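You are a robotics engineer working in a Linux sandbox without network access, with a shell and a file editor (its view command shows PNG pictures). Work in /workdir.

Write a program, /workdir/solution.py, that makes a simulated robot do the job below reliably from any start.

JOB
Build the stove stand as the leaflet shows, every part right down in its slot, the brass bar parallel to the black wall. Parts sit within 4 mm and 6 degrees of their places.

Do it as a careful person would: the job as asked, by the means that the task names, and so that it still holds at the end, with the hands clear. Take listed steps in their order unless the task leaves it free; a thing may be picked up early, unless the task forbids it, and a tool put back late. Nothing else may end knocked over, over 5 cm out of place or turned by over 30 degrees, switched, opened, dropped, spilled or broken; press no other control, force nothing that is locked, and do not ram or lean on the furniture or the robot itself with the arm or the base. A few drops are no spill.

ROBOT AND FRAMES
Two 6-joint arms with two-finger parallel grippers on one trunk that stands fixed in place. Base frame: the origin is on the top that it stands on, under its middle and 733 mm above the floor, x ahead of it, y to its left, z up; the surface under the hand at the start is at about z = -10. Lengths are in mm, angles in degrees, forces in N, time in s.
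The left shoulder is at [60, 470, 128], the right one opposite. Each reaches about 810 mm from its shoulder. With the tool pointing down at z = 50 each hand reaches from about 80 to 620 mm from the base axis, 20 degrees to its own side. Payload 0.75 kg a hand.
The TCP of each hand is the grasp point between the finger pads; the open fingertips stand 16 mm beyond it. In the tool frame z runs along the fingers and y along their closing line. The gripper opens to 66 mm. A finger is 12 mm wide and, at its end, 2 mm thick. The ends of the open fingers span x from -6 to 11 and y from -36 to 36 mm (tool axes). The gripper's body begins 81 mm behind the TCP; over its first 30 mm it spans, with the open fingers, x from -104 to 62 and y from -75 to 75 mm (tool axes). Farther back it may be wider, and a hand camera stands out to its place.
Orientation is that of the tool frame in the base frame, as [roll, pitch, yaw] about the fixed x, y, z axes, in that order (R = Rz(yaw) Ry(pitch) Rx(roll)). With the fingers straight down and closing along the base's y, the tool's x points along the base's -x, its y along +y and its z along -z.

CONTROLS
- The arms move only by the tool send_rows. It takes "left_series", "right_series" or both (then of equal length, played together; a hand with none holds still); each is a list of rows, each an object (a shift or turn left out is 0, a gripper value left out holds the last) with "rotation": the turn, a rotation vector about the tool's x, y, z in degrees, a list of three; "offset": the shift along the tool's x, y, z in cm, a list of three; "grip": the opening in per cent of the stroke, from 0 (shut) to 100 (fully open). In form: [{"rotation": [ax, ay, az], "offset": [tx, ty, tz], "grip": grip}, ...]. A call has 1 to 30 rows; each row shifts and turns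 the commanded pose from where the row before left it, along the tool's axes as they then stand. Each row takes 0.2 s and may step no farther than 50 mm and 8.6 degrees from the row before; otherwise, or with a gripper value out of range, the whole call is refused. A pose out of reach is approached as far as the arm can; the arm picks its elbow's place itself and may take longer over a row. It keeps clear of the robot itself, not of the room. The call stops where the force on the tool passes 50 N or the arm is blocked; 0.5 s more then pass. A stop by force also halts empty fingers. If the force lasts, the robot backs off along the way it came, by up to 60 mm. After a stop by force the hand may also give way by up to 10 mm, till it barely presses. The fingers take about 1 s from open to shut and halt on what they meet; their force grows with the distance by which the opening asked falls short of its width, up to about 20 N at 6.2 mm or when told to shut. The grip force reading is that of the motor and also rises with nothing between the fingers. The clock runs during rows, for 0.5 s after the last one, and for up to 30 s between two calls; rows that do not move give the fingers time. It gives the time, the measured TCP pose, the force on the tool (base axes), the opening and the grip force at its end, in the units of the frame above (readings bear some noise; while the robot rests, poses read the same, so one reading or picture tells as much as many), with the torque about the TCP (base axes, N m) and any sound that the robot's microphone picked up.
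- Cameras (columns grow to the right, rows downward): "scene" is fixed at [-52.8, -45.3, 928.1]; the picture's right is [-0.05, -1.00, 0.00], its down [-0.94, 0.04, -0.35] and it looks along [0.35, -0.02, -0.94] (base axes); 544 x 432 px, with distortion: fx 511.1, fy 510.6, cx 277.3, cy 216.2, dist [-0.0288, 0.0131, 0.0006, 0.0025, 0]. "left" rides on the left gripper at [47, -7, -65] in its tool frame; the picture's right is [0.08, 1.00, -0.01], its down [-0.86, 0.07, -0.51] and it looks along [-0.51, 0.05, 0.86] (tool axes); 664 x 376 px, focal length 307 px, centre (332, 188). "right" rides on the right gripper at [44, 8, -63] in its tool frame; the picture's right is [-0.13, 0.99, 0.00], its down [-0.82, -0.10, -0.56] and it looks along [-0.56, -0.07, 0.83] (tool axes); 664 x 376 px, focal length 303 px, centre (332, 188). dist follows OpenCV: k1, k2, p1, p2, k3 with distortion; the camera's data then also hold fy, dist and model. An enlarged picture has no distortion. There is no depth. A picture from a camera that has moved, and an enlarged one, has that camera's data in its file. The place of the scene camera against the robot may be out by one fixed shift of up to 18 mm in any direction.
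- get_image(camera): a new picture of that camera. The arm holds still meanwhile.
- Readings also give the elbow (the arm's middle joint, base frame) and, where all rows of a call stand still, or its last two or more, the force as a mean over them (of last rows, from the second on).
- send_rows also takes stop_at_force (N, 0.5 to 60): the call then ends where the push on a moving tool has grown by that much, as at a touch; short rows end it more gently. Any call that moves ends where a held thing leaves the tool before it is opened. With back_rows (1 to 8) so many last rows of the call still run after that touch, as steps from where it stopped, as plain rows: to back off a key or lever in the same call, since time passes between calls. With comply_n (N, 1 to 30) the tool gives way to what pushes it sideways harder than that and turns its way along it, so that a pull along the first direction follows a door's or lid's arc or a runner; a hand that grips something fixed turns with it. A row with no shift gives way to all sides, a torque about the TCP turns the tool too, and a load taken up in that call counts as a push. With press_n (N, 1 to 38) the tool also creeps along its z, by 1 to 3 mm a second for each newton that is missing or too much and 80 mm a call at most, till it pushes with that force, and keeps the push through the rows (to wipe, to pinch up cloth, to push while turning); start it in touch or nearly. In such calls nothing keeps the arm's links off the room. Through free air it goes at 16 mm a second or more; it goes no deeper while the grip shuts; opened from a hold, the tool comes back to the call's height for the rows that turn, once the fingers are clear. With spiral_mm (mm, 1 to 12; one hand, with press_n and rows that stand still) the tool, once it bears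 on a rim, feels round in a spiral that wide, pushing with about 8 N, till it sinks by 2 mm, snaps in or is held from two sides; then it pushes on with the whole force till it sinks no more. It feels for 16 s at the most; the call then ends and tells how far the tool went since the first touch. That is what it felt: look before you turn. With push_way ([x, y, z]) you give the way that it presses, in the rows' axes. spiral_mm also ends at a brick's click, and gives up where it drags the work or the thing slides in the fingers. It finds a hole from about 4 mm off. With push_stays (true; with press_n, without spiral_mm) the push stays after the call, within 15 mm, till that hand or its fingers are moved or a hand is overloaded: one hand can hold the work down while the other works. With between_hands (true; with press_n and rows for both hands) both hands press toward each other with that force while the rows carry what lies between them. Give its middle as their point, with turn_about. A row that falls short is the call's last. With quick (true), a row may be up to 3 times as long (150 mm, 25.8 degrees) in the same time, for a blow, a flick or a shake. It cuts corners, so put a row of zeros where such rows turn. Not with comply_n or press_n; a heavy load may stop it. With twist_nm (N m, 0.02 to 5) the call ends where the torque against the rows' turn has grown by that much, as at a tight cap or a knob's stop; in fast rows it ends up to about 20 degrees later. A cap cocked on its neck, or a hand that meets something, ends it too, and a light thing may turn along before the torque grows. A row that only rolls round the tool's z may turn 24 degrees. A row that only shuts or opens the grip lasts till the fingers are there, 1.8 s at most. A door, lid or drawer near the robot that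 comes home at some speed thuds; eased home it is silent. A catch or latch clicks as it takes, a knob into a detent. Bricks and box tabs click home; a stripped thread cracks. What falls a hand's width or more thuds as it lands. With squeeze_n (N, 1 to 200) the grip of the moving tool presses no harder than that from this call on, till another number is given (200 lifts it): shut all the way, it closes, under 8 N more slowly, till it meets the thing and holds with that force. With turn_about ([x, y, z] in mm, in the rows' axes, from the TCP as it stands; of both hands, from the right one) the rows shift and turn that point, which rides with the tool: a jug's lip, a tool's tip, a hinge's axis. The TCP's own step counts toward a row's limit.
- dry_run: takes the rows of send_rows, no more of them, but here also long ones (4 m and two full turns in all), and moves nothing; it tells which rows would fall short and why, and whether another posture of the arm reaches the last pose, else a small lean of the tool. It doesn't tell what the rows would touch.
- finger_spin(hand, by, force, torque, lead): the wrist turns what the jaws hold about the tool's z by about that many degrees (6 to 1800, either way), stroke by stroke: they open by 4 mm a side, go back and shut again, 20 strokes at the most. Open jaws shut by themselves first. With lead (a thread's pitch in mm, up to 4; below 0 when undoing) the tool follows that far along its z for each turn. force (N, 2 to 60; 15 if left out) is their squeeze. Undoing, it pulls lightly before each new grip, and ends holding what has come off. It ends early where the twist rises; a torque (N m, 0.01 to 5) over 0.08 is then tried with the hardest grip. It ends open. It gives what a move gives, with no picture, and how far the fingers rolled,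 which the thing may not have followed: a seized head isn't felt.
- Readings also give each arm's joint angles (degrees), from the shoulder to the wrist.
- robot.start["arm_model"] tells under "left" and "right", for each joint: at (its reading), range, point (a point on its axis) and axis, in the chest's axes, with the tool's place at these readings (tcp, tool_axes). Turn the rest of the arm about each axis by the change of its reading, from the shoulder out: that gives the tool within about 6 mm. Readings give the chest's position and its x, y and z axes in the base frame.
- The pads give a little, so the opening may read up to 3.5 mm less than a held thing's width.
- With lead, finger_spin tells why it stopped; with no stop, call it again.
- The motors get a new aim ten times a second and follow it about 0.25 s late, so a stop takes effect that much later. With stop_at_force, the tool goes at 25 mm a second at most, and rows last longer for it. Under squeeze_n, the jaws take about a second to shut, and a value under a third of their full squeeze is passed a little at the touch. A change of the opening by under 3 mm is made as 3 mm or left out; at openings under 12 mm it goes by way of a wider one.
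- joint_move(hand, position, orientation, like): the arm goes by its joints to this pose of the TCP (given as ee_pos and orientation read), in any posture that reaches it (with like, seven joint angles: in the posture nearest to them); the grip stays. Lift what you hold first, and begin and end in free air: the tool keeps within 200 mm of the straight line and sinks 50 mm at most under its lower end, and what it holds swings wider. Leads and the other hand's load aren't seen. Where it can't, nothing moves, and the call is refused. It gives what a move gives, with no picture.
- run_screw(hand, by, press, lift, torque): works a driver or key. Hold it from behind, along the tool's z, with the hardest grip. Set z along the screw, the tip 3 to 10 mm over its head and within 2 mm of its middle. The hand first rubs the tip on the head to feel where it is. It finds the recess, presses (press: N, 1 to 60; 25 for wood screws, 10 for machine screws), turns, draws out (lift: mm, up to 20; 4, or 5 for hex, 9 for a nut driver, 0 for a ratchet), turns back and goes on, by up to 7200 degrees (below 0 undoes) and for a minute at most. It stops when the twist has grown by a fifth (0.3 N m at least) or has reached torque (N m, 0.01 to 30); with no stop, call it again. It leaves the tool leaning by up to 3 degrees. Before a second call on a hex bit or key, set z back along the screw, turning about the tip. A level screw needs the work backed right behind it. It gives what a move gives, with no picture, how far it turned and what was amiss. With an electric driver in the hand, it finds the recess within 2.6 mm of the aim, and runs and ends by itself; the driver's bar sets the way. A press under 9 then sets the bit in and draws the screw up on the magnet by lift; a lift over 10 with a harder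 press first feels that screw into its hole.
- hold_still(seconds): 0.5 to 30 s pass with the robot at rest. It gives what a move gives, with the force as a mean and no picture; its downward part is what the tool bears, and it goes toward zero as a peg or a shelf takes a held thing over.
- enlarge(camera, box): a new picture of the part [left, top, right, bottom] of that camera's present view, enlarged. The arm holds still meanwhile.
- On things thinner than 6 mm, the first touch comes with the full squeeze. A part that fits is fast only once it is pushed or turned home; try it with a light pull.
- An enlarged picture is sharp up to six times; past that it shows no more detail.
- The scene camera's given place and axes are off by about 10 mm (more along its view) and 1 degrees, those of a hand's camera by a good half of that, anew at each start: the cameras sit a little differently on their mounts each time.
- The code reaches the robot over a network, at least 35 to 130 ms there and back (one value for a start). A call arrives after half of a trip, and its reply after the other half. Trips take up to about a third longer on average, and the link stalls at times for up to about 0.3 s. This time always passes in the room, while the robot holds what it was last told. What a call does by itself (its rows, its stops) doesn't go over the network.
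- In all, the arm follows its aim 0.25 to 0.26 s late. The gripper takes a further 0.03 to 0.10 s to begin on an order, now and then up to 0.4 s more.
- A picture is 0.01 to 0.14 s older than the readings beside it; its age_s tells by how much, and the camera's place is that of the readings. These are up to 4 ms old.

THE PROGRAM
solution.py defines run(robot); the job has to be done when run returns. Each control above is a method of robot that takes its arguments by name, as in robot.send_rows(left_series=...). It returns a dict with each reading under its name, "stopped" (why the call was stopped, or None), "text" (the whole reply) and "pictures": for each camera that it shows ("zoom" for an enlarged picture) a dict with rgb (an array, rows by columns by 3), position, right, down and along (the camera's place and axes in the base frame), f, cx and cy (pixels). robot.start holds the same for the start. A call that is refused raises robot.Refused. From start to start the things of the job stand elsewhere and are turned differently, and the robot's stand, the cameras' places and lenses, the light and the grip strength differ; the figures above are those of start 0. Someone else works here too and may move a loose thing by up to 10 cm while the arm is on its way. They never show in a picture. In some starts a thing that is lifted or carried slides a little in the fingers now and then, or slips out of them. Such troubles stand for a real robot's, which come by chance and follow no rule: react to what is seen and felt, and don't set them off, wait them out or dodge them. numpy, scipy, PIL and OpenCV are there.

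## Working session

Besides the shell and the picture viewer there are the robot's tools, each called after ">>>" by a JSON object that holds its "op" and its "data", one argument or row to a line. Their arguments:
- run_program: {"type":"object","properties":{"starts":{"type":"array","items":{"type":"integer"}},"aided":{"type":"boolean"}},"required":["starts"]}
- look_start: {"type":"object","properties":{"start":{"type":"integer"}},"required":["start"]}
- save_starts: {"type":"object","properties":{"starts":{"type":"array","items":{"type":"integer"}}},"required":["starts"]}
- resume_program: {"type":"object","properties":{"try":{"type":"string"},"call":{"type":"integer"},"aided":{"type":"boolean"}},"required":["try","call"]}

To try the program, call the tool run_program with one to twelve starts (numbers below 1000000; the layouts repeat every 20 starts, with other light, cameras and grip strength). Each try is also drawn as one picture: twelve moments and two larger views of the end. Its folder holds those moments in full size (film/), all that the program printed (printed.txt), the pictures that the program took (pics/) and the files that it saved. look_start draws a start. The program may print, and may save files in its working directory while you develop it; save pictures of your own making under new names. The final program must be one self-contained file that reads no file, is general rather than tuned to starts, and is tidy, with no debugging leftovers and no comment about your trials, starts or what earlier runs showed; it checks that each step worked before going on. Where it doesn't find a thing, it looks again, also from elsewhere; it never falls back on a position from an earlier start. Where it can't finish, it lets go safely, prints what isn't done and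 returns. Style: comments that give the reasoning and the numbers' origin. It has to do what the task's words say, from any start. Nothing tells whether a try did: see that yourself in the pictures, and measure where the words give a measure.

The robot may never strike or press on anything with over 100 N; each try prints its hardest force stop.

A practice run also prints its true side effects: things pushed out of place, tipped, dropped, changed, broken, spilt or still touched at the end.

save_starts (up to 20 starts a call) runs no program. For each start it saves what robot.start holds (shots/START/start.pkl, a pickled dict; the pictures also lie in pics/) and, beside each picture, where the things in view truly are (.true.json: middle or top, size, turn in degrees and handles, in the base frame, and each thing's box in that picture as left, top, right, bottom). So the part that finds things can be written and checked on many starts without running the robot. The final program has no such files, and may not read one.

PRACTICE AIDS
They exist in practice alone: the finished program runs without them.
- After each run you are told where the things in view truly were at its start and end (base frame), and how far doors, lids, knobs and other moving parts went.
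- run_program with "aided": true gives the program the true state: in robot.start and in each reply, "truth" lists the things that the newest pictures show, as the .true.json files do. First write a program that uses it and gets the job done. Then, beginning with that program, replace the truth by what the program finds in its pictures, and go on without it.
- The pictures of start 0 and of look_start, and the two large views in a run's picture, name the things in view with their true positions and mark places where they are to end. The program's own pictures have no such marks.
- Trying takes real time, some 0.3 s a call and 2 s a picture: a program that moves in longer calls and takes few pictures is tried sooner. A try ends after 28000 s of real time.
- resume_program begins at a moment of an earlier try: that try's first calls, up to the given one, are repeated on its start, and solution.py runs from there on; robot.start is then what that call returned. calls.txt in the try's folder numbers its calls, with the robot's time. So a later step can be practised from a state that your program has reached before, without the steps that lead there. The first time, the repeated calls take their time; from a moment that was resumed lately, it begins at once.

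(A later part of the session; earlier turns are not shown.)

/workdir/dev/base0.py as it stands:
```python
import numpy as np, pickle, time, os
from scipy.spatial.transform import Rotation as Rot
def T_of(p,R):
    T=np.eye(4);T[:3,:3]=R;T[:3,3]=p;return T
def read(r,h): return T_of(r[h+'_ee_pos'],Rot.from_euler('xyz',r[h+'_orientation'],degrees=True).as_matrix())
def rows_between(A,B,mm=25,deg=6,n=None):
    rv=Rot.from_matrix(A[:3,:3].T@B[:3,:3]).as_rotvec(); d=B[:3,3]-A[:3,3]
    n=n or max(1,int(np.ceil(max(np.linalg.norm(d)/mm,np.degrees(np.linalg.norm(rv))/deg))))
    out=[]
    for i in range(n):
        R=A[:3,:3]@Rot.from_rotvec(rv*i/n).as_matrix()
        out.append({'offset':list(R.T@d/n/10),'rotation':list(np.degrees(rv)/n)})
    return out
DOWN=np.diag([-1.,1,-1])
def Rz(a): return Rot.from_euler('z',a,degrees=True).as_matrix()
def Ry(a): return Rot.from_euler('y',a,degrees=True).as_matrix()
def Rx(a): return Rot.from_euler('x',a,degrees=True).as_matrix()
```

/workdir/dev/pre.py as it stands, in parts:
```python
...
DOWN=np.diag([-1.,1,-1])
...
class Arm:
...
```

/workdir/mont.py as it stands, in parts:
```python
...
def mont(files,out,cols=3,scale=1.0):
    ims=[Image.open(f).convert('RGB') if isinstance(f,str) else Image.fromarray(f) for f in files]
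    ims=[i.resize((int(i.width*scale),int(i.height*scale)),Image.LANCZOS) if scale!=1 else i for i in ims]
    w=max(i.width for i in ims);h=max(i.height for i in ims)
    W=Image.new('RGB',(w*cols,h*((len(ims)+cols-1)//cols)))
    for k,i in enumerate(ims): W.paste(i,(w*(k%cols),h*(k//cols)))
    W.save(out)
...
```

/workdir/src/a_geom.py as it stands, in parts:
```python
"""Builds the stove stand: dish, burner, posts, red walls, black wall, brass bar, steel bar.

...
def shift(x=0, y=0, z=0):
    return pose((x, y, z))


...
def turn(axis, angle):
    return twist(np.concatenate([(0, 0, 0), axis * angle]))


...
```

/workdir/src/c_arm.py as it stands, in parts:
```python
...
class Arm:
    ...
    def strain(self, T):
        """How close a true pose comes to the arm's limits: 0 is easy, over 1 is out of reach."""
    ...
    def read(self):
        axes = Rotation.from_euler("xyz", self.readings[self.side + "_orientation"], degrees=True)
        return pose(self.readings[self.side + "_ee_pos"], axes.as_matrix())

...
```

View /workdir/start0/pics/000_scene.png

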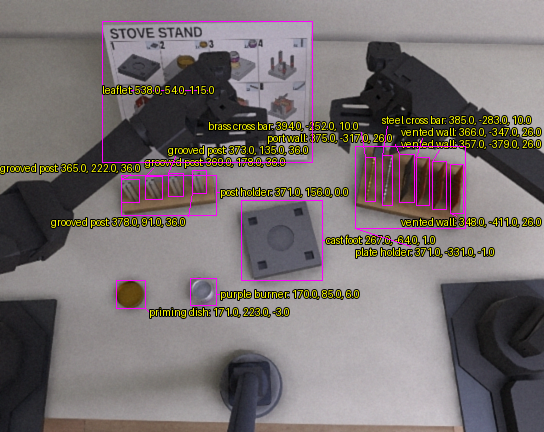

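```bash
cd /workdir && cat dev/t1.py dev/cal.py tab.py mont.py && python3 tab.py | head -70
```

```text
# offline check of the fitter on the hand pictures gathered so far
import pickle,time,sys
exec(''.join(open(f'/workdir/src/{n}.py').read() for n in('a_geom','b_vision','c_arm')))
np.set_printoptions(precision=2,suppress=True,linewidth=200)
L,R,st=pickle.load(open('/workdir/runs/006_start18/log.pkl','rb'))
class Rb: start=st
s=136.3/150;F=shift(297,5,7-12*s)@turn(Z,167*DEG)
for h,log in(('left',L),('right',R)):
    a=Arm(Rb,h,dict(st));print(a.links,a.joints()/DEG,abs(a.forward(a.joints())-a.read()).max())
    v=View(log[1]['p'],a.mount,[]);fs=finger_shape(66);fs.solids=[]
    f=Fit(fs,np.eye(4),spread(5,5,5,.4,.4,.4),[v],trials=4000);print('fingers',untwist(f.pose)/spread(*[1]*6),f.support,f.error)
    a.mount=inv(f.pose)@a.mount
    for l in log:
        if l['tag']!='foot':continue
        t=time.time();v=View(l['p'],l['pose']@a.mount,finger_shape(66,.6).at(inv(a.mount)).solids)
        f=Fit(SHAPES['foot'].scaled(s),F,spread(12,12,12,3,3,3),[v],trials=3000)
        print(untwist(inv(F)@f.pose)/spread(*[1]*6),round(f.support,2),f.count,round(v.threshold,1),round(time.time()-t,2))
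import numpy as np, cv2, json, glob, pickle
from PIL import Image
from scipy.optimize import least_squares
from scipy.spatial.transform import Rotation as Rot
from base0 import *
def loadpic(f):
    p=json.load(open(f[:-4]+'.json'))
    p={k:(np.array(v) if isinstance(v,list) else v) for k,v in p.items()}
    p['rgb']=np.array(Image.open(f).convert('RGB'));return p
def camT(p):
    R=np.array([p['right'],p['down'],p['along']]).T
    U,_,V=np.linalg.svd(R)
    return T_of(p['position'],U@V)
def tr(T,P): return P@T[:3,:3].T+T[:3,3]
def proj(p,Pc): return np.stack([p['cx']-.5+p['f']*Pc[...,0]/Pc[...,2],p['cy']-.5+p['f']*Pc[...,1]/Pc[...,2]],-1)
def exp6(x): return T_of(x[:3],Rot.from_rotvec(x[3:6]).as_matrix())
def log6(T): return np.r_[T[:3,3],Rot.from_matrix(T[:3,:3]).as_rotvec()]
inv=np.linalg.inv
def loop(P):
    P=np.array(P,float);return [(P[i],P[(i+1)%len(P)]) for i in range(len(P))]
def chain(P):
    P=np.array(P,float);return [(P[i],P[i+1]) for i in range(len(P)-1)]
def rect(cx,cy,a,b,z): return loop([(cx-a,cy-b,z),(cx+a,cy-b,z),(cx+a,cy+b,z),(cx-a,cy+b,z)])
def circ(r,z,n=48): return loop([(r*np.cos(t),r*np.sin(t),z) for t in np.arange(n)*2*np.pi/n])
def search(img,uv,n,R,thr=2.):
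    t=np.stack([-n[:,1],n[:,0]],1)
    k=np.arange(-R-1.5,R+1.6,.5)
    acc=0
    for a in (-2,-1,0,1,2):
        q=(uv+a*t)[:,None]+k[None,:,None]*n[:,None]
        acc=acc+cv2.remap(img,q[...,0].astype('f4'),q[...,1].astype('f4'),cv2.INTER_CUBIC,borderMode=cv2.BORDER_REPLICATE)/5
    g=np.linalg.norm(acc[:,4:]-acc[:,:-4],axis=2)/2; k=k[2:-2]
    pk=(g[:,1:-1]>=g[:,:-2])&(g[:,1:-1]>g[:,2:])
    sc=np.where(pk,g[:,1:-1],0)*np.exp(-.5*(k[1:-1]/R)**2*2)
    i=sc.argmax(1)+1;r=np.arange(len(uv))
    a,b,c=g[r,i-1],g[r,i],g[r,i+1]
    d=k[i]+.5*np.clip(.5*(a-c)/(a-2*b+c-1e-9),-1,1)
    return d,(sc.max(1)>thr)
def calib(pics,T0s,model,x0,Rs=(20,10,5,3,2),fixpose=None,step=1.5,vis=None,out=None,share=False):
    """T0s: object in camera frame"""
    E=np.array(model(x0));idx=[];tt=[]
    for i,(a,b) in enumerate(E):
        L=np.linalg.norm(b-a);n=max(1,int(L/step));idx+=[i]*n;tt+=list((np.arange(n)+.5)/n)
    idx=np.array(idx);tt=np.array(tt)[:,None]
    def pts(x):
        E=np.array(model(x));D=E[idx,1]-E[idx,0];return E[idx,0]+tt*D,D/np.linalg.norm(D,axis=1)[:,None]
    x=np.array(x0,float);Ts=[t.copy() for t in T0s];nx=len(x)
    imgs=[cv2.GaussianBlur(p['rgb'].astype('f4'),(0,0),.7) for p in pics]
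    for it,R in enumerate(Rs):
        P,D=pts(x);obs=[]
        for p,T,img in zip(pics,Ts,imgs):
            uv=proj(p,tr(T,P));t=proj(p,tr(T,P+.01*D))-uv;t/=np.linalg.norm(t,axis=1)[:,None];n=np.stack([t[:,1],-t[:,0]],1)
            d,ok=search(img,uv,n,R);h,w=img.shape[:2]
            ok&=(uv[:,0]>3)&(uv[:,1]>3)&(uv[:,0]<w-4)&(uv[:,1]<h-4)
            if vis: ok&=vis(x,P,inv(T)[:3,3])
            obs.append((ok,(uv+d[:,None]*n)[ok],n[ok]))
        def res(v):
            P,_=pts(v[:nx]);o=[(v[:nx]-x0)*(30 if it<len(Rs)-3 else .05)]
            for j,(p,T,(ok,q,n)) in enumerate(zip(pics,Ts,obs)):
                e=v[nx+6*j:nx+6*j+6]
                o.append(((proj(p,tr(T@exp6(e),P[ok]))-q)*n).sum(1))
                if fixpose is not None:o.append(np.tile(e*fixpose,20))
            return np.concatenate(o)
        s=least_squares(res,np.r_[x,np.zeros(6*len(Ts))],loss='cauchy',f_scale=max(.4,R/6),x_scale='jac',max_nfev=25)
        x=s.x[:nx];Ts=[T@exp6(s.x[nx+6*j:nx+6*j+6]) for j,T in enumerate(Ts)]
    if out is not None:
        P,_=pts(x)
        for p,T,(ok,q,n) in zip(pics,Ts,obs):
            im=p['rgb'].copy()
            for u in proj(p,tr(T,P[ok])): im[int(round(u[1]))%im.shape[0],int(round(u[0]))%im.shape[1]]=(0,255,0)
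            out.append(im)
    return x,Ts,np.median(abs(s.fun))
def backplane(p,T,uv,axis,val):
    C=inv(T);d=C[:3,:3]@np.array([(uv[0]+.5-p['cx'])/p['f'],(uv[1]+.5-p['cy'])/p['f'],1]);return C[:3,3]+d*(val-C[axis,3])/d[axis]
def ortho(p,T,o,ex,ey,w,h,k):
    X,Y=np.meshgrid(np.arange(int(w*k))/k,np.arange(int(h*k))/k)
    P=np.array(o)+X[...,None]*np.array(ex)+Y[...,None]*np.array(ey)
    q=proj(p,tr(T,P)).astype('f4');return cv2.remap(p['rgb'],q[...,0],q[...,1],cv2.INTER_CUBIC)
def coarse(p,T,E,rng=120,st=2,yaws=(0,),dzs=(0,),sig=2):
    P=np.concatenate([a+(b-a)*np.arange(0,1,2/np.linalg.norm(b-a))[:,None] for a,b in np.array(E)])
    im=cv2.GaussianBlur(p['rgb'].astype('f4'),(0,0),sig);g=np.sqrt((np.gradient(im,axis=0)**2+np.gradient(im,axis=1)**2).sum(2))
    G=np.pad(cv2.GaussianBlur(np.minimum(g,6),(0,0),2),3000);best=(0,)
    for yw in yaws:
      for dz in dzs:
        T1=T@T_of([0,0,0],Rz(yw));T1[:3,3]*=1+dz;uv=proj(p,tr(T1,P)).astype(int)+3000
        b=max((G[uv[:,1]+j,uv[:,0]+i].sum(),i,j) for i in range(-rng,rng,st) for j in range(-rng,rng,st))
        if b[0]>best[0]:best=b+(T1,)
    T=best[3];T[:2,3]+=np.array(best[1:3])*T[2,3]/p['f'];return T
def grid(im,x0,y0,k,sy=-1,st=10):
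    im=im.copy();h,w=im.shape[:2]
    for x in range(-200,200,st):
        u=int(round((x-x0)*k))
        if 0<=u<w: im[::6,u]=(0,255,255);cv2.putText(im,str(x),(u+1,10),0,.35,(0,0,255),1)
        v=int(round((x-y0)*k*sy))
        if 0<=v<h: im[v,::6]=(0,255,255);cv2.putText(im,str(x),(0,v-1),0,.35,(0,0,255),1)
    return im
import json,pickle,numpy as np
for s in range(20):
    d=pickle.load(open(f'shots/{s}/start.pkl','rb'))
    th={}
    for c in ['scene','left','right']:
        for t in json.load(open(f'shots/{s}/pics/000_{c}.true.json'))['things']:
            th[(t['name'],tuple(t['centre']))]=t
    p=d['pictures']['scene']
    print('==',s,'cam',p['position'],p['f'],p['rgb'].shape,'L',d['left_ee_pos'],d['left_orientation'][2],'R',d['right_ee_pos'],d['right_orientation'][2], d['arm_model']['left']['point'][1])
    seen=set()
    o=[]
    for k,t in th.items():
        if t['name'] in seen: continue
        seen.add(t['name'])
        if t['name'] in('steel cross bar','port wall'):continue
        o.append(f"{t['name'].split()[-1] if 'holder' not in t['name'] else t['name'][:3]+'H'} {[int(v) for v in t['centre']]} {[int(v) for v in t['size']]} {int(t['yaw'])}".replace(', ',','))
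    print('  '+'; '.join(o))
import sys
from PIL import Image
def mont(files,out,cols=3,scale=1.0):
    ims=[Image.open(f).convert('RGB') if isinstance(f,str) else Image.fromarray(f) for f in files]
    ims=[i.resize((int(i.width*scale),int(i.height*scale)),Image.LANCZOS) if scale!=1 else i for i in ims]
    w=max(i.width for i in ims);h=max(i.height for i in ims)
    W=Image.new('RGB',(w*cols,h*((len(ims)+cols-1)//cols)))
    for k,i in enumerate(ims): W.paste(i,(w*(k%cols),h*(k//cols)))
    W.save(out)
if __name__=='__main__':
    mont(sys.argv[4:],sys.argv[1],int(sys.argv[2]),float(sys.argv[3]))
== 0 cam [-52.8 -45.3 928.1] 511.1 (432, 544, 3) L [350.7, 34.0, 203.2] 179.7 R [353.9, -219.6, 205.2] -179.8 [60.0, 470.0, 0.0]
  foot [267,-64,1] [131,131,21] 10; dish [171,223,-3] [51,51,14] 68; burner [170,85,6] [46,46,31] 158; post [365,222,36] [16,16,81] 96; wall [348,-411,26] [82,2,61] 164; bar [394,-252,10] [112,2,19] 164; leaflet [538,54,115] [366,182,249] -91; plaH [371,-331,-1] [201,131,17] -106; posH [371,156,0] [183,52,19] -84
== 1 cam [154.7 207.  971.6] 434.3 (432, 544, 3) L [351.1, 34.6, 207.6] 179.8 R [331.0, -253.0, 254.6] -179.8 [60.0, 470.0, 0.0]
  foot [421,-88,5] [172,172,27] -92; dish [223,110,0] [66,66,18] 136; burner [201,9,12] [61,61,41] 35; post [403,249,51] [21,21,106] 97; wall [257,-464,38] [108,2,80] 163; bar [321,-257,18] [146,3,25] 163; posH [413,163,4] [240,69,25] -83; plaH [289,-360,3] [263,172,23] -107; leaflet [693,9,134] [482,218,286] -104
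== 2 cam [-136.4 -150.7 1276. ] 550.8 (432, 544, 3) L [361.5, 207.9, 212.9] 179.8 R [318.5, -149.8, 212.9] 180.0 [60.0, 470.0, 0.0]
  foot [270,16,8] [154,154,25] 4; dish [509,213,4] [59,59,16] -127; burner [225,238,15] [54,54,37] 58; post [392,328,50] [18,18,95] -11; wall [266,-334,38] [96,2,72] -167; bar [223,-145,20] [131,3,23] -167; posH [368,255,7] [215,61,23] -108; plaH [245,-240,6] [235,154,20] -77; leaflet [575,-70,128] [417,191,264] -103
== 3 cam [-14.  -55.  970.1] 436.1 (432, 544, 3) L [322.3, 143.2, 270.9] 179.7 R [272.0, -95.7, 268.8] -179.8 [60.0, 470.0, 0.0]
  foot [225,63,10] [152,152,24] 76; dish [286,240,6] [59,59,16] -148; burner [365,-65,16] [54,54,37] 161; post [420,236,51] [18,18,94] 149; wall [228,-330,39] [95,2,71] 166; bar [276,-143,21] [130,3,22] 166; posH [409,213,9] [213,61,22] -115; plaH [252,-236,8] [233,152,20] -104; leaflet [648,28,136] [436,218,276] -112
== 4 cam [ 91.9 -20.9 986.8] 433.0 (432, 544, 3) L [325.4, 133.2, 206.3] 179.7 R [320.7, -145.3, 232.1] -179.8 [60.0, 470.0, 0.0]
  foot [233,3,3] [141,141,23] -176; dish [430,11,-1] [54,54,15] -2; burner [227,182,8] [50,50,34] -29; post [328,344,41] [17,17,87] 101; wall [246,-305,30] [88,2,66] 148; bar [340,-153,13] [120,2,21] 148; posH [341,275,2] [197,56,21] -79; plaH [293,-229,1] [216,141,19] -122; leaflet [579,-78,124] [410,184,266] -100
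== 5 cam [-143.6 -461.2  769.1] 531.6 (432, 544, 3) L [294.6, 195.9, 285.5] 179.9 R [342.5, -82.4, 211.1] -179.6 [60.0, 470.0, 0.0]
  foot [185,61,8] [145,145,23] -69; dish [164,254,4] [56,56,15] 169; burner [355,39,13] [51,51,35] -81; post [377,327,47] [17,17,90] 77; wall [267,-311,36] [91,2,68] 166; bar [312,-134,18] [124,2,21] 166; plaH [289,-222,6] [222,145,19] -104; posH [360,257,7] [203,58,21] -103; leaflet [586,136,125] [386,180,258] -93
== 6 cam [2.000e-01 2.000e+01 9.491e+02] 424.8 (432, 544, 3) L [382.3, 165.6, 208.7] 179.7 R [322.7, -143.6, 236.7] -179.8 [60.0, 470.0, 0.0]
  foot [276,18,5] [153,153,24] 22; dish [388,102,1] [59,59,16] 10; burner [150,275,11] [54,54,37] -116; post [348,326,46] [18,18,95] 104; wall [414,-363,34] [96,2,71] -143; bar [299,-207,16] [130,3,22] -143; posH [366,252,4] [214,61,22] -76; plaH [356,-285,3] [234,153,20] -53; leaflet [699,-8,140] [481,191,294] -77
== 7 cam [ 130.4  390.6 1006.9] 487.2 (432, 544, 3) L [343.6, 76.9, 213.9] 179.7 R [370.0, -192.9, 215.0] -179.8 [60.0, 470.0, 0.0]
  foot [193,-54,11] [162,162,26] -167; dish [317,187,6] [63,63,17] -123; burner [576,395,17] [57,57,39] -70; post [452,181,54] [19,19,100] 104; wall [425,-332,42] [101,2,76] 5; bar [405,-128,22] [138,3,24] -174; plaH [415,-230,8] [248,162,22] -84; posH [480,105,9] [227,65,24] -70; leaflet [673,-62,131] [471,201,267] -100
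== 8 cam [ 59.9  36.6 916.5] 535.8 (432, 544, 3) L [351.4, 282.8, 270.8] 179.9 R [341.8, -84.6, 212.1] -179.7 [60.0, 470.0, 0.0]
  foot [340,83,9] [133,133,21] 101; dish [214,203,6] [51,51,14] -167; burner [253,351,14] [47,47,32] 162; post [427,334,45] [16,16,82] 78; wall [383,-238,35] [83,2,62] -178; bar [377,-70,19] [113,2,19] -178; plaH [380,-154,7] [203,133,18] -88; posH [413,269,8] [186,53,19] -102; leaflet [595,59,116] [363,182,235] -80
== 9 cam [ -6.6 109.6 957.9] 480.5 (432, 544, 3) L [362.8, 205.6, 215.6] 179.7 R [321.5, -144.4, 215.0] -179.7 [60.0, 470.0, 0.0]
  foot [213,-1,11] [138,138,22] -172; dish [361,-5,7] [53,53,15] -85; burner [267,259,16] [49,49,33] -93; post [398,334,48] [17,17,86] 87; wall [306,-318,37] [87,2,64] -168; bar [269,-147,21] [118,2,20] -168; posH [395,265,10] [193,55,20] -93; plaH [287,-232,9] [212,138,18] -78; leaflet [558,-17,130] [403,182,260] -95
== 10 cam [-282.  -597.7  433.8] 546.7 (432, 544, 3) L [324.1, 138.8, 210.0] 179.6 R [332.5, -116.3, 210.0] -179.7 [60.0, 470.0, 0.0]
  foot [285,-26,6] [134,134,21] -69; dish [157,220,2] [52,52,14] 36; burner [120,23,11] [47,47,32] 19; post [367,311,42] [16,16,83] 79; wall [144,-344,32] [84,2,62] -179; bar [140,-175,15] [114,2,20] -179; leaflet [512,-115,118] [386,189,246] -101; posH [359,245,5] [187,54,20] -97; plaH [142,-260,4] [205,134,18] -89
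== 11 cam [212.6 197.7 994.9] 455.1 (432, 544, 3) L [344.5, 72.4, 206.3] 179.7 R [303.5, -181.4, 283.7] -179.8 [60.0, 470.0, 0.0]
  foot [439,-70,3] [150,150,24] -114; dish [205,181,-1] [58,58,16] -153; burner [465,371,9] [53,53,36] 177; post [569,194,44] [18,18,93] 152; wall [399,-416,32] [94,2,70] -175; bar [383,-226,14] [128,3,22] -175; posH [530,130,2] [211,60,22] -121; plaH [391,-321,1] [231,150,20] -85; leaflet [725,-10,118] [405,208,254] -94
== 12 cam [-264.   473.   734.7] 435.6 (432, 544, 3) L [294.6, 195.5, 283.5] 179.8 R [344.4, -72.7, 207.0] -179.7 [60.0, 470.0, 0.0]
  foot [240,3,4] [140,140,22] 105; dish [-50,280,1] [54,54,15] 109; burner [107,-4,10] [49,49,34] -16; post [226,343,42] [17,17,87] 93; wall [374,-293,31] [88,2,65] -152; bar [290,-137,15] [119,2,21] -152; leaflet [474,98,125] [370,171,264] -75; plaH [332,-215,3] [214,140,19] -62; posH [230,274,3] [196,56,21] -87
== 13 cam [-17.7   8.5 998.6] 498.4 (432, 544, 3) L [339.2, 96.2, 241.3] 179.8 R [367.4, -195.9, 207.8] -179.9 [60.0, 470.0, 0.0]
  foot [408,-60,5] [141,141,22] -93; dish [224,-74,1] [54,54,15] -83; burner [271,376,10] [50,50,34] -78; post [254,275,43] [17,17,87] 179; wall [405,-414,32] [88,2,66] 169; bar [440,-239,15] [120,2,21] 169; plaH [423,-326,3] [215,141,19] -101; posH [255,204,4] [197,56,21] -89; leaflet [617,11,120] [390,192,253] -92
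== 14 cam [ -59.5   96.4 1068.1] 358.5 (432, 544, 3) L [395.8, 470.8, 265.1] 179.9 R [368.2, -437.9, 270.7] -179.9 [60.0, 470.0, 0.0]
  foot [216,-110,8] [151,151,24] 34; dish [372,-136,4] [58,58,16] 53; burner [444,-51,14] [53,53,36] -9; post [283,196,49] [18,18,94] -12; wall [235,-540,37] [95,2,70] 169; bar [271,-352,19] [129,3,22] 169; plaH [253,-446,6] [231,151,20] -101
== 15 cam [ -906.2 -1119.7  1585.1] 573.1 (432, 544, 3) L [323.8, 139.1, 216.2] 179.7 R [278.9, -74.9, 274.2] -179.8 [60.0, 470.0, 0.0]
  foot [270,73,12] [148,148,24] 98; dish [503,-16,8] [57,57,16] -6; burner [205,347,18] [52,52,36] -174; post [476,346,52] [18,18,92] -172; wall [548,-392,40] [93,2,69] -151; bar [457,-229,23] [126,2,22] -151; posH [489,273,11] [207,59,22] -80; leaflet [706,84,129] [408,217,257] -101; plaH [503,-311,10] [227,148,20] -61
== 16 cam [-125.   144.9 1316.1] 556.3 (432, 544, 3) L [322.4, 142.8, 235.9] 179.7 R [310.2, -168.0, 243.9] -179.7 [60.0, 470.0, 0.0]
  foot [360,-19,11] [169,169,27] 80; dish [365,411,6] [65,65,18] -5; burner [197,299,17] [60,60,41] -39; post [418,293,56] [20,20,105] 82; wall [198,-359,43] [106,2,79] 152; bar [297,-169,23] [144,3,25] 152; posH [404,210,10] [237,68,25] -99; plaH [247,-264,8] [259,169,23] -118; leaflet [687,-159,135] [471,217,276] -101
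== 17 cam [-333.7  435.8  577.5] 573.1 (432, 544, 3) L [300.3, 290.7, 266.9] 179.9 R [288.2, -15.6, 230.2] -179.8 [60.0, 470.0, 0.0]
  foot [370,126,6] [146,146,23] -167; dish [231,152,2] [56,56,16] 112; burner [183,319,12] [52,52,35] 11; post [273,416,45] [17,17,90] 93; wall [323,-254,34] [91,2,68] -168; bar [284,-73,16] [124,2,21] -168; posH [283,344,5] [204,58,21] -82; plaH [303,-163,4] [224,146,19] -78; leaflet [606,26,135] [401,212,283] -78
== 18 cam [-56.4  49.6 950.3] 497.5 (432, 544, 3) L [369.2, 194.1, 210.8] 179.8 R [333.5, -114.9, 250.3] -179.8 [60.0, 470.0, 0.0]
  foot [297,5,7] [136,136,22] 167; dish [219,399,3] [53,53,15] -112; burner [107,228,12] [48,48,33] -51; post [369,271,44] [16,16,85] 157; wall [281,-306,33] [85,2,64] -168; bar [247,-136,17] [116,2,20] -168; posH [340,209,6] [191,55,20] -115; leaflet [586,133,120] [385,172,248] -88; plaH [264,-221,5] [209,136,18] -78
== 19 cam [-315.9 -953.9 1302.1] 545.3 (432, 544, 3) L [333.2, 114.1, 240.3] 179.7 R [316.3, -155.1, 233.4] -179.8 [60.0, 470.0, 0.0]
  foot [331,6,7] [149,149,24] 158; dish [180,70,3] [58,58,16] 142; burner [318,395,13] [53,53,36] 136; post [376,308,47] [18,18,92] 89; wall [261,-337,36] [93,2,70] -170; bar [228,-151,18] [127,2,22] -170; plaH [245,-244,5] [228,149,20] -80; posH [375,234,6] [209,60,22] -91; leaflet [596,-36,131] [400,173,271] -83
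```

```bash
cd /workdir && ls pics shots/0 shots/0/pics runs/006_start18 && cat shots/0/pics/*scene*.true.json | head -c 3000; python3 -c "
import pickle
s=pickle.load(open('shots/0/start.pkl','rb'))
print(s.keys()); print(s['arm_model'])
"
```

```text
pics:
a.png
b.png
c.png
m0.png
m12.png
m18.png
m6.png

runs/006_start18:
calls.txt
film
film.png
log.pkl
pics
printed.txt
solution.py

shots/0:
pics
start.pkl

shots/0/pics:
000_left.json
000_left.png
000_left.true.json
000_right.json
000_right.png
000_right.true.json
000_scene.json
000_scene.png
000_scene.true.json
{"time_s": 0.0, "things": [{"name": "cast foot", "centre": [267.0, -64.0, 1.0], "size": [131.0, 131.0, 21.0], "yaw": 10.0, "tilt": 0, "foot_top_z": [-10.0, 11.0], "box": [241, 200, 322, 280]}, {"name": "priming dish", "centre": [171.0, 223.0, -3.0], "size": [51.0, 51.0, 14.0], "yaw": 68.0, "tilt": 0, "foot_top_z": [-10.0, 4.0], "box": [116, 280, 145, 308]}, {"name": "purple burner", "centre": [170.0, 85.0, 6.0], "size": [46.0, 46.0, 31.0], "yaw": 158.0, "tilt": 0, "foot_top_z": [-10.0, 22.0], "box": [190, 278, 216, 305]}, {"name": "grooved post", "centre": [365.0, 222.0, 36.0], "size": [16.0, 16.0, 81.0], "yaw": 96.0, "tilt": 0, "foot_top_z": [-4.0, 77.0], "box": [121, 179, 139, 202]}, {"name": "grooved post", "centre": [369.0, 178.0, 36.0], "size": [16.0, 16.0, 81.0], "yaw": 96.0, "tilt": 0, "foot_top_z": [-4.0, 77.0], "box": [145, 176, 162, 199]}, {"name": "grooved post", "centre": [373.0, 135.0, 36.0], "size": [16.0, 16.0, 81.0], "yaw": -172.0, "tilt": 0, "foot_top_z": [-4.0, 77.0], "box": [168, 173, 183, 196]}, {"name": "grooved post", "centre": [378.0, 91.0, 36.0], "size": [16.0, 16.0, 81.0], "yaw": -82.0, "tilt": 0, "foot_top_z": [-4.0, 77.0], "box": [192, 170, 206, 193]}, {"name": "vented wall", "centre":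 [348.0, -411.0, 26.0], "size": [82.0, 2.0, 61.0], "yaw": 164.0, "tilt": 0, "foot_top_z": [-4.0, 57.0], "box": [450, 164, 463, 213]}, {"name": "vented wall", "centre": [357.0, -379.0, 26.0], "size": [82.0, 2.0, 61.0], "yaw": 164.0, "tilt": 0, "foot_top_z": [-4.0, 57.0], "box": [432, 161, 446, 209]}, {"name": "vented wall", "centre": [366.0, -347.0, 26.0], "size": [82.0, 2.0, 61.0], "yaw": 164.0, "tilt": 0, "foot_top_z": [-4.0, 57.0], "box": [416, 157, 429, 205]}, {"name": "port wall", "centre": [375.0, -317.0, 26.0], "size": [82.0, 2.0, 61.0], "yaw": 164.0, "tilt": 3, "foot_top_z": [-4.0, 57.0], "box": [399, 154, 414, 202]}, {"name": "brass cross bar", "centre": [394.0, -252.0, 10.0], "size": [112.0, 2.0, 19.0], "yaw": 164.0, "tilt": 0, "foot_top_z": [1.0, 20.0], "box": [365, 157, 375, 201]}, {"name": "steel cross bar", "centre": [385.0, -283.0, 10.0], "size": [112.0, 2.0, 19.0], "yaw": 164.0, "tilt": 0, "foot_top_z": [1.0, 20.0], "box": [382, 155, 392, 205]}, {"name": "leaflet", "centre": [538.0, 54.0, 115.0], "size": [366.0, 182.0, 249.0], "yaw": -91.0, "tilt": 0, "foot_top_z": [-10.0, 239.0], "box": [102, 21, 312, 162]}, {"name": "plate holder", "centre": [371.0, -331.0, -1.0], "size": [201.0, 131.0, 17.0], "yaw": -106.0, "tilt": 0, "foot_top_z": [-10.0, 8.0], "box": [355, 146, 465, 228]}, {"name": "post holder", "centre": [371.0, 156.0, 0.0], "size": [183.0, 52.0, 19.0], "yaw": -84.0, "tilt": 0, "foot_top_z": [-10.0, 10.0], "box": [121, 175, 216, 215]}]}dict_keys(['stopped', 'text', 't', 'left_ee_pos', 'left_orientation', 'left_contact_force', 'left_wrist_torque', 'left_finger_gap', 'left_gripper_force', 'left_joint angles', 'left_elbow', 'right_ee_pos', 'right_orientation', 'right_contact_force', 'right_wrist_torque', 'right_finger_gap', 'right_gripper_force', 'right_joint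 angles', 'right_elbow', 'chest position', 'chest axes', 'pictures', 'arm_model'])
{'left': {'at': [56.33, 40.64, 0.0, 32.7, 0.01, 107.79, 56.0], 'range': [[-175.0, 175.0], [-104.0, 70.0], [0.0, 0.0], [2.0, 178.0], [-175.0, 175.0], [-105.0, 126.0], [-175.0, 175.0]], 'point': [[60.0, 470.0, -48.0], [60.0, 470.0, 0.0], [60.0, 470.0, 0.0], [193.4, 269.8, 188.9], [299.6, 110.3, 246.2], [352.7, 30.6, 274.9], [351.6, 32.3, 170.1]], 'axis': [[0.0, 0.0, -1.0], [0.8322, 0.5544, 0.0], [0.0, 0.0, 0.0], [0.8322, 0.5544, 0.0], [-0.5312, 0.7973, -0.2866], [0.8323, 0.5544, -0.0002], [0.0111, -0.0163, 0.9998]], 'slides': [False, False, False, False, False, False, False], 'tcp': [350.6, 33.8, 75.2], 'tool_axes': [[-0.9999, 0.005, 0.0104], [0.0051, 0.9999, 0.0162], [-0.0103, 0.0162, -0.9998]]}, 'right': {'at': [40.42, 5.88, 0.0, 87.07, 0.04, 88.02, 40.14], 'range': [[-175.0, 175.0], [-104.0, 70.0], [0.0, 0.0], [2.0, 178.0], [-175.0, 175.0], [-105.0, 126.0], [-175.0, 175.0]], 'point': [[60.0, -470.0, -48.0], [60.0, -470.0, 0.0], [60.0, -470.0, 0.0], [128.5, -411.7, 292.4], [280.6, -282.2, 282.1], [356.6, -217.4, 276.9], [355.2, -218.5, 172.2]], 'axis': [[0.0, 0.0, 1.0], [-0.6484, 0.7613, 0.0], [0.0, 0.0, 0.0], [-0.6484, 0.7613, 0.0], [0.7603, 0.6475, -0.0515], [-0.6483, 0.7614, 0.0007], [-0.0134, -0.0105, -0.9999]], 'slides': [False, False, False, False, False, False, False], 'tcp': [354.0, -219.5, 77.2], 'tool_axes': [[-0.9999, -0.0039, 0.0127], [-0.004, 0.9999, -0.0105], [-0.0126, -0.0105, -0.9999]]}}
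```

```bash
cd /workdir && python3 -c "
import pickle
from mont import mont
L,R,st=pickle.load(open('runs/006_start18/log.pkl','rb'))
print([l['tag'] for l in L]);print([l['tag'] for l in R])
ims=[l['p']['rgb'] for l in L+R]
import numpy as np
sel=[0,3,6]+list(range(len(L)-6,len(L)))+list(range(len(ims)-3,len(ims)))
mont([np.asarray(ims[i]) for i in sel],'pics/a.png',3,0.75)
"; cat dev/pre.py | head -70
```

```text
['finger100', 'fingerz100', 'finger50', 'fingerz50', 'finger27', 'fingerz27', 'finger10', 'fingerz10', 'finger0', 'fingerz0', 'foot', 'footz', 'foot', 'footz', 'foot', 'footz', 'foot', 'footz', 'foot', 'footz', 'foot', 'footz', 'foot', 'footz', 'foot', 'footz', 'foot', 'footz', 'foot', 'footz', 'foot', 'footz', 'foot', 'footz', 'foot', 'footz', 'foot', 'footz', 'post holder', 'post holderz', 'post holderz', 'post holderz', 'post holderz', 'post holderz', 'post holderz', 'post holder', 'post holderz', 'post holderz', 'post holderz', 'post holderz', 'post holderz', 'post holderz', 'post holder', 'post holderz', 'post holderz', 'post holderz', 'post holderz', 'post holderz', 'post holderz', 'post holder', 'post holderz', 'post holderz', 'post holderz', 'post holderz', 'post holderz', 'post holderz', 'priming dish', 'priming dishz', 'priming dishz', 'priming dishz', 'priming dishz', 'priming dishz', 'priming dishz', 'priming dish', 'priming dishz', 'priming dishz', 'priming dishz', 'priming dishz', 'priming dishz', 'priming dishz', 'priming dish', 'priming dishz', 'priming dishz', 'priming dishz', 'priming dishz', 'priming dishz', 'priming dishz', 'priming dish', 'priming dishz', 'priming dishz', 'priming dishz', 'priming dishz', 'priming dishz', 'priming dishz', 'purple burner', 'purple burnerz', 'purple burnerz', 'purple burnerz', 'purple burnerz', 'purple burnerz',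 'purple burnerz', 'purple burner', 'purple burnerz', 'purple burnerz', 'purple burnerz', 'purple burnerz', 'purple burnerz', 'purple burnerz', 'purple burner', 'purple burnerz', 'purple burnerz', 'purple burnerz', 'purple burnerz', 'purple burnerz', 'purple burnerz', 'purple burner', 'purple burnerz', 'purple burnerz', 'purple burnerz', 'purple burnerz', 'purple burnerz', 'purple burnerz']
['finger100', 'fingerz100', 'finger50', 'fingerz50', 'finger27', 'fingerz27', 'finger10', 'fingerz10', 'finger0', 'fingerz0', 'foot', 'footz', 'foot', 'footz', 'foot', 'footz', 'foot', 'footz', 'foot', 'footz', 'foot', 'footz', 'foot', 'footz', 'foot', 'footz', 'foot', 'footz', 'foot', 'footz', 'foot', 'footz', 'foot', 'footz', 'foot', 'footz', 'foot', 'footz', 'plate holder', 'plate holderz', 'plate holderz', 'plate holderz', 'plate holderz', 'plate holderz', 'plate holderz', 'plate holder', 'plate holderz', 'plate holderz', 'plate holderz', 'plate holderz', 'plate holderz', 'plate holderz', 'plate holder', 'plate holderz', 'plate holderz', 'plate holderz', 'plate holderz', 'plate holderz', 'plate holderz', 'plate holder', 'plate holderz', 'plate holderz', 'plate holderz', 'plate holderz', 'plate holderz', 'plate holderz']
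import numpy as np, pickle, time, os
from scipy.spatial.transform import Rotation as Rot
def T_of(p,R):
    T=np.eye(4);T[:3,:3]=R;T[:3,3]=p;return T
def read(r,h): return T_of(r[h+'_ee_pos'],Rot.from_euler('xyz',r[h+'_orientation'],degrees=True).as_matrix())
def rows_between(A,B,mm=25,deg=6,n=None):
    rv=Rot.from_matrix(A[:3,:3].T@B[:3,:3]).as_rotvec(); d=B[:3,3]-A[:3,3]
    n=n or max(1,int(np.ceil(max(np.linalg.norm(d)/mm,np.degrees(np.linalg.norm(rv))/deg))))
    out=[]
    for i in range(n):
        R=A[:3,:3]@Rot.from_rotvec(rv*i/n).as_matrix()
        out.append({'offset':list(R.T@d/n/10),'rotation':list(np.degrees(rv)/n)})
    return out
DOWN=np.diag([-1.,1,-1])
def Rz(a): return Rot.from_euler('z',a,degrees=True).as_matrix()
def Ry(a): return Rot.from_euler('y',a,degrees=True).as_matrix()
def Rx(a): return Rot.from_euler('x',a,degrees=True).as_matrix()
class Arm:
    def __init__(s,robot,h):
        s.robot,s.h=robot,h;s.r=robot.start;s.cmd=read(s.r,h);s.log=[]
    def pose(s): return read(s.r,s.h)
    def send(s,rows,**k):
        for i in range(0,len(rows),30):
            s.r=s.robot.send_rows(**{s.h+'_series':rows[i:i+30]},**k)
            if s.r['stopped']: print('STOP',s.r['stopped'])
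    def move(s,T,mm=30,deg=7,**k):
        s.send(rows_between(s.cmd,T,mm,deg),**k);s.cmd=T.copy()
    def grip(s,g): s.send([{'grip':g}])
    def pic(s,tag,box=None):
        p=s.robot.enlarge(camera=s.h,box=box)['pictures']['zoom'] if box else s.robot.get_image(camera=s.h)['pictures'][s.h]
        s.log.append(dict(tag=tag,p=p,pose=s.pose(),cmd=s.cmd.copy(),q=s.r[s.h+'_joint angles'],gap=s.r[s.h+'_finger_gap']))
def thing(robot,n): return [t for t in robot.start['truth'] if t['name']==n]
def tr(T,P): return P@T[:3,:3].T+T[:3,3]
def rodr(a,t):
    K=np.array([[0,-a[2],a[1]],[a[2],0,-a[0]],[-a[1],a[0],0]]);return np.eye(3)+np.sin(t)*K+(1-np.cos(t))*K@K
class Kin:
    def __init__(s,st,h):
        m=st['arm_model'][h];k=[0,1,3,4,5,6];c=np.array(st['chest position'])
        s.q0=np.radians(np.array(m['at'])[k]);s.pt=np.array(m['point'])[k]+c;a=np.array(m['axis'])[k];s.ax=a/np.linalg.norm(a,axis=1)[:,None]
        U,_,V=np.linalg.svd(np.array(m['tool_axes']).T);s.T0=T_of(np.array(m['tcp'])+c,U@V)
    def fk(s,q):
        T=np.eye(4);A=[];P=[]
        for a,p,d in zip(s.ax,s.pt,q-s.q0):
            A.append(T[:3,:3]@a);P.append(tr(T,p));R=rodr(a,d);T=T@T_of(p-R@p,R)
        T=T@s.T0;A=np.array(A);P=np.array(P)
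        return T,np.r_[np.cross(A,T[:3,3]-P).T,A.T],P
    def ik(s,T,q):
        q=q.copy()
        for i in range(8):
            F,J,_=s.fk(q);q+=np.linalg.solve(J,np.r_[T[:3,3]-F[:3,3],Rot.from_matrix(T[:3,:3]@F[:3,:3].T).as_rotvec()])
        return q
d6=lambda A,B:np.r_[A[:3,3]-B[:3,3],np.degrees(Rot.from_matrix(A[:3,:3]@B[:3,:3].T).as_rotvec())]
```

View /workdir/pics/a.png

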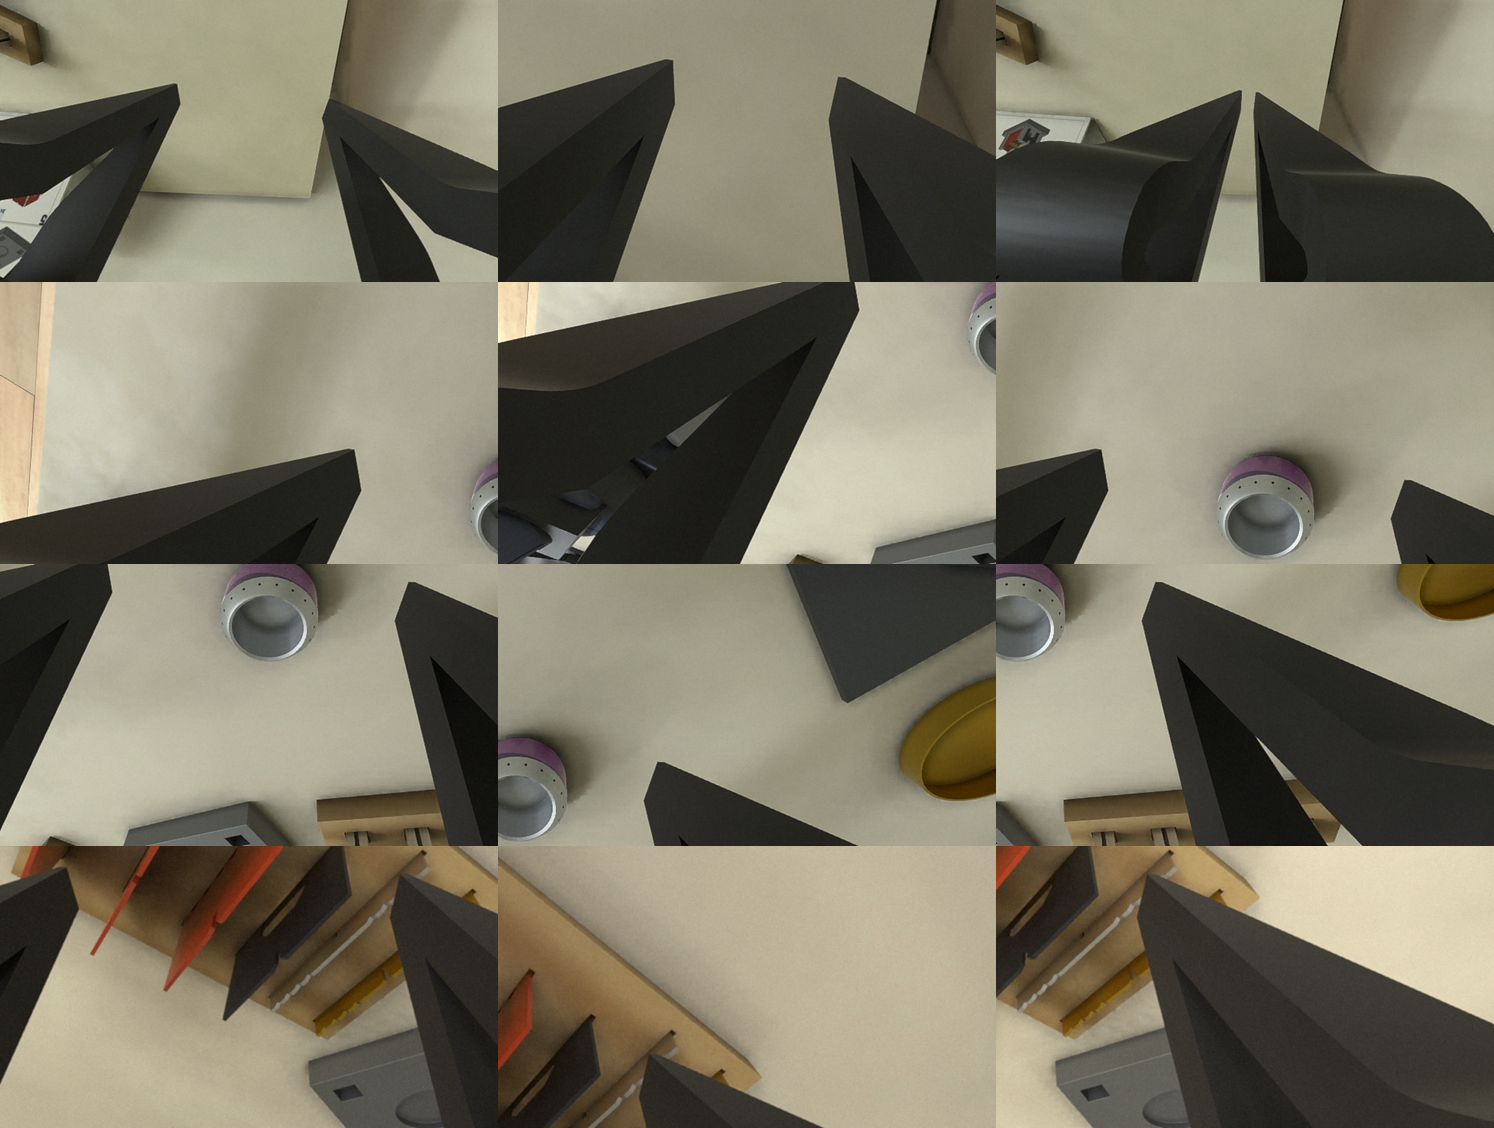

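```bash
cd /workdir && cat > dev/lay.py <<'EOF'
import json,pickle
def layout(n):
    st=pickle.load(open(f'/workdir/shots/{n%20}/start.pkl','rb'));th={}
    for c in ['scene','left','right']:
        for t in json.load(open(f'/workdir/shots/{n%20}/pics/000_{c}.true.json'))['things']: th[(t['name'],tuple(t['centre']))]=t
    return st,list(th.values())
NAMES={'cast foot':'foot','priming dish':'dish','purple burner':'burner','grooved post':'post','vented wall':'red wall','port wall':'black wall','brass cross bar':'brass bar','steel cross bar':'steel bar','post holder':'post holder','plate holder':'plate holder','leaflet':'leaflet'}
def tpose(t): return shift(t['centre'][0],t['centre'][1],t['foot_top_z'][0])@turn(Z,t['yaw']*DEG)
EOF
cat > dev/t2.py <<'EOF'
exec(''.join(open(f'/workdir/src/{n}.py').read() for n in('a_geom','b_vision','c_arm'))+open('/workdir/dev/lay.py').read())
TH=[0,10,-10,20,-20,25,-25,30,-30,35,40,45,50]
def need(a,src,dst,h,nsym,hover,xs=(0,)):
    for th in TH:
      for x in xs:
        G=shift(x,0,h)@turn(Y,th*DEG)@DOWN
        ok=lambda P,up:any(max(a.strain(shift(z=u)@P@turn(Z,2*np.pi*k/nsym)@G) for u in(0,up))<.85 for k in range(nsym))
        if ok(dst,hover) and (src is None or any(ok(P,35) for P in src)): return th
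    return 99
for n in range(20):
    st,tr=layout(n)
    class Rb: start=st
    L,R=[Arm(Rb,h,dict(st)) for h in('left','right')]
    g=lambda k:[tpose(t) for t in tr if NAMES[t['name']]==k]
    F=g('foot')[0];s=[t for t in tr if t['name']=='cast foot'][0]['size'][0]/150
    S=[F@turn(Z,k*np.pi/2) for k in range(4)]
    o=f'{n:2d} '
    P=[f@shift(52*s,52*s,6*s) for f in S];W=[f@shift(0,52*s,24*s) for f in S];B=[f@shift(0,0,82*s) for f in S[:2]]
    o+='post L'+str([need(L,g('post'),p,93*s-8,4,35) for p in P])+' R'+str([need(R,None,p,93*s-8,4,35) for p in P])
    o+=' wall R'+str([need(R,g('red wall'),p,70*s-10,2,75*s+15) for p in W])+' L'+str([need(L,None,p,70*s-10,2,75*s+15) for p in W])
    o+=' bar R'+str([need(R,g('steel bar'),p,22*s+5,2,35,(-20,20)) for p in B])+' L'+str([need(L,g('steel bar'),p,22*s+5,2,35,(-20,20)) for p in B])
    for k in('dish','burner'): o+=' '+k+str([need(a,g(k),F@shift(z=20),30,12,40) for a in(L,R)])
    print(o.replace(', ',','))
EOF
time python3 dev/t2.py
```

```text
 0 post L[0,0,-20,20] R[0,0,0,0] wall R[0,0,0,0] L[0,-10,99,10] bar R[0,0] L[99,99] dish[0,40] burner[0,0]
 1 post L[99,40,10,40] R[0,20,0,0] wall R[20,20,0,0] L[99,40,35,99] bar R[0,0] L[99,99] dish[-25,10] burner[-25,0]
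 2 post L[0,0,0,10] R[20,0,0,0] wall R[25,0,0,10] L[0,0,10,0] bar R[0,0] L[99,99] dish[0,99] burner[0,45]
 3 post L[0,0,0,0] R[-20,0,0,-20] wall R[-10,0,-10,99] L[0,0,0,0] bar R[0,10] L[99,99] dish[0,99] burner[20,0]
 4 post L[0,0,0,0] R[0,0,10,0] wall R[0,0,0,0] L[0,0,0,0] bar R[0,0] L[45,45] dish[10,10] burner[0,30]
 5 post L[0,0,0,0] R[0,20,0,0] wall R[10,25,0,0] L[0,0,0,0] bar R[0,0] L[99,99] dish[0,99] burner[0,10]
 6 post L[0,0,0,0] R[20,0,0,0] wall R[20,0,0,20] L[0,0,35,0] bar R[0,0] L[99,99] dish[0,25] burner[0,99]
 7 post L[-20,-20,0,0] R[0,0,0,0] wall R[0,0,0,0] L[99,-10,0,-10] bar R[0,0] L[99,99] dish[0,40] burner[0,99]
 8 post L[0,0,0,0] R[25,0,20,45] wall R[20,20,40,99] L[0,0,0,0] bar R[20,25] L[99,99] dish[0,40] burner[0,99]
 9 post L[0,0,0,0] R[0,0,0,0] wall R[0,0,0,0] L[0,0,0,0] bar R[0,0] L[99,99] dish[0,0] burner[0,99]
10 post L[-10,0,0,-10] R[0,0,0,0] wall R[0,0,0,0] L[0,0,0,99] bar R[0,0] L[99,99] dish[0,35] burner[0,0]
11 post L[99,40,10,30] R[0,20,10,0] wall R[10,50,0,0] L[99,30,35,50] bar R[0,0] L[99,99] dish[-25,25] burner[-25,99]
12 post L[0,0,0,0] R[0,0,0,10] wall R[0,0,0,0] L[0,0,0,0] bar R[0,0] L[99,99] dish[0,99] burner[0,0]
13 post L[99,25,0,30] R[0,20,0,0] wall R[10,20,0,0] L[45,20,20,99] bar R[0,0] L[99,99] dish[20,0] burner[20,99]
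14 post L[0,10,35,25] R[0,0,0,0] wall R[0,0,0,0] L[10,25,99,20] bar R[0,0] L[99,99] dish[-30,0] burner[20,0]
15 post L[0,0,0,0] R[20,0,10,30] wall R[10,0,25,99] L[0,0,0,0] bar R[10,10] L[99,99] dish[25,20] burner[0,99]
16 post L[0,10,40,10] R[10,0,0,20] wall R[0,0,20,50] L[10,40,35,0] bar R[0,0] L[99,99] dish[0,99] burner[0,99]
17 post L[0,0,0,0] R[20,45,99,45] wall R[35,99,99,35] L[0,0,0,0] bar R[50,40] L[99,99] dish[0,30] burner[0,99]
18 post L[0,10,0,0] R[0,0,10,10] wall R[0,0,35,0] L[10,10,0,0] bar R[0,0] L[99,99] dish[0,99] burner[0,40]
19 post L[0,20,0,0] R[0,0,20,-10] wall R[0,10,99,0] L[10,20,0,0] bar R[0,0] L[99,99] dish[0,0] burner[0,99]
real	0m2.123s
user	0m1.543s
sys	0m0.196s
```

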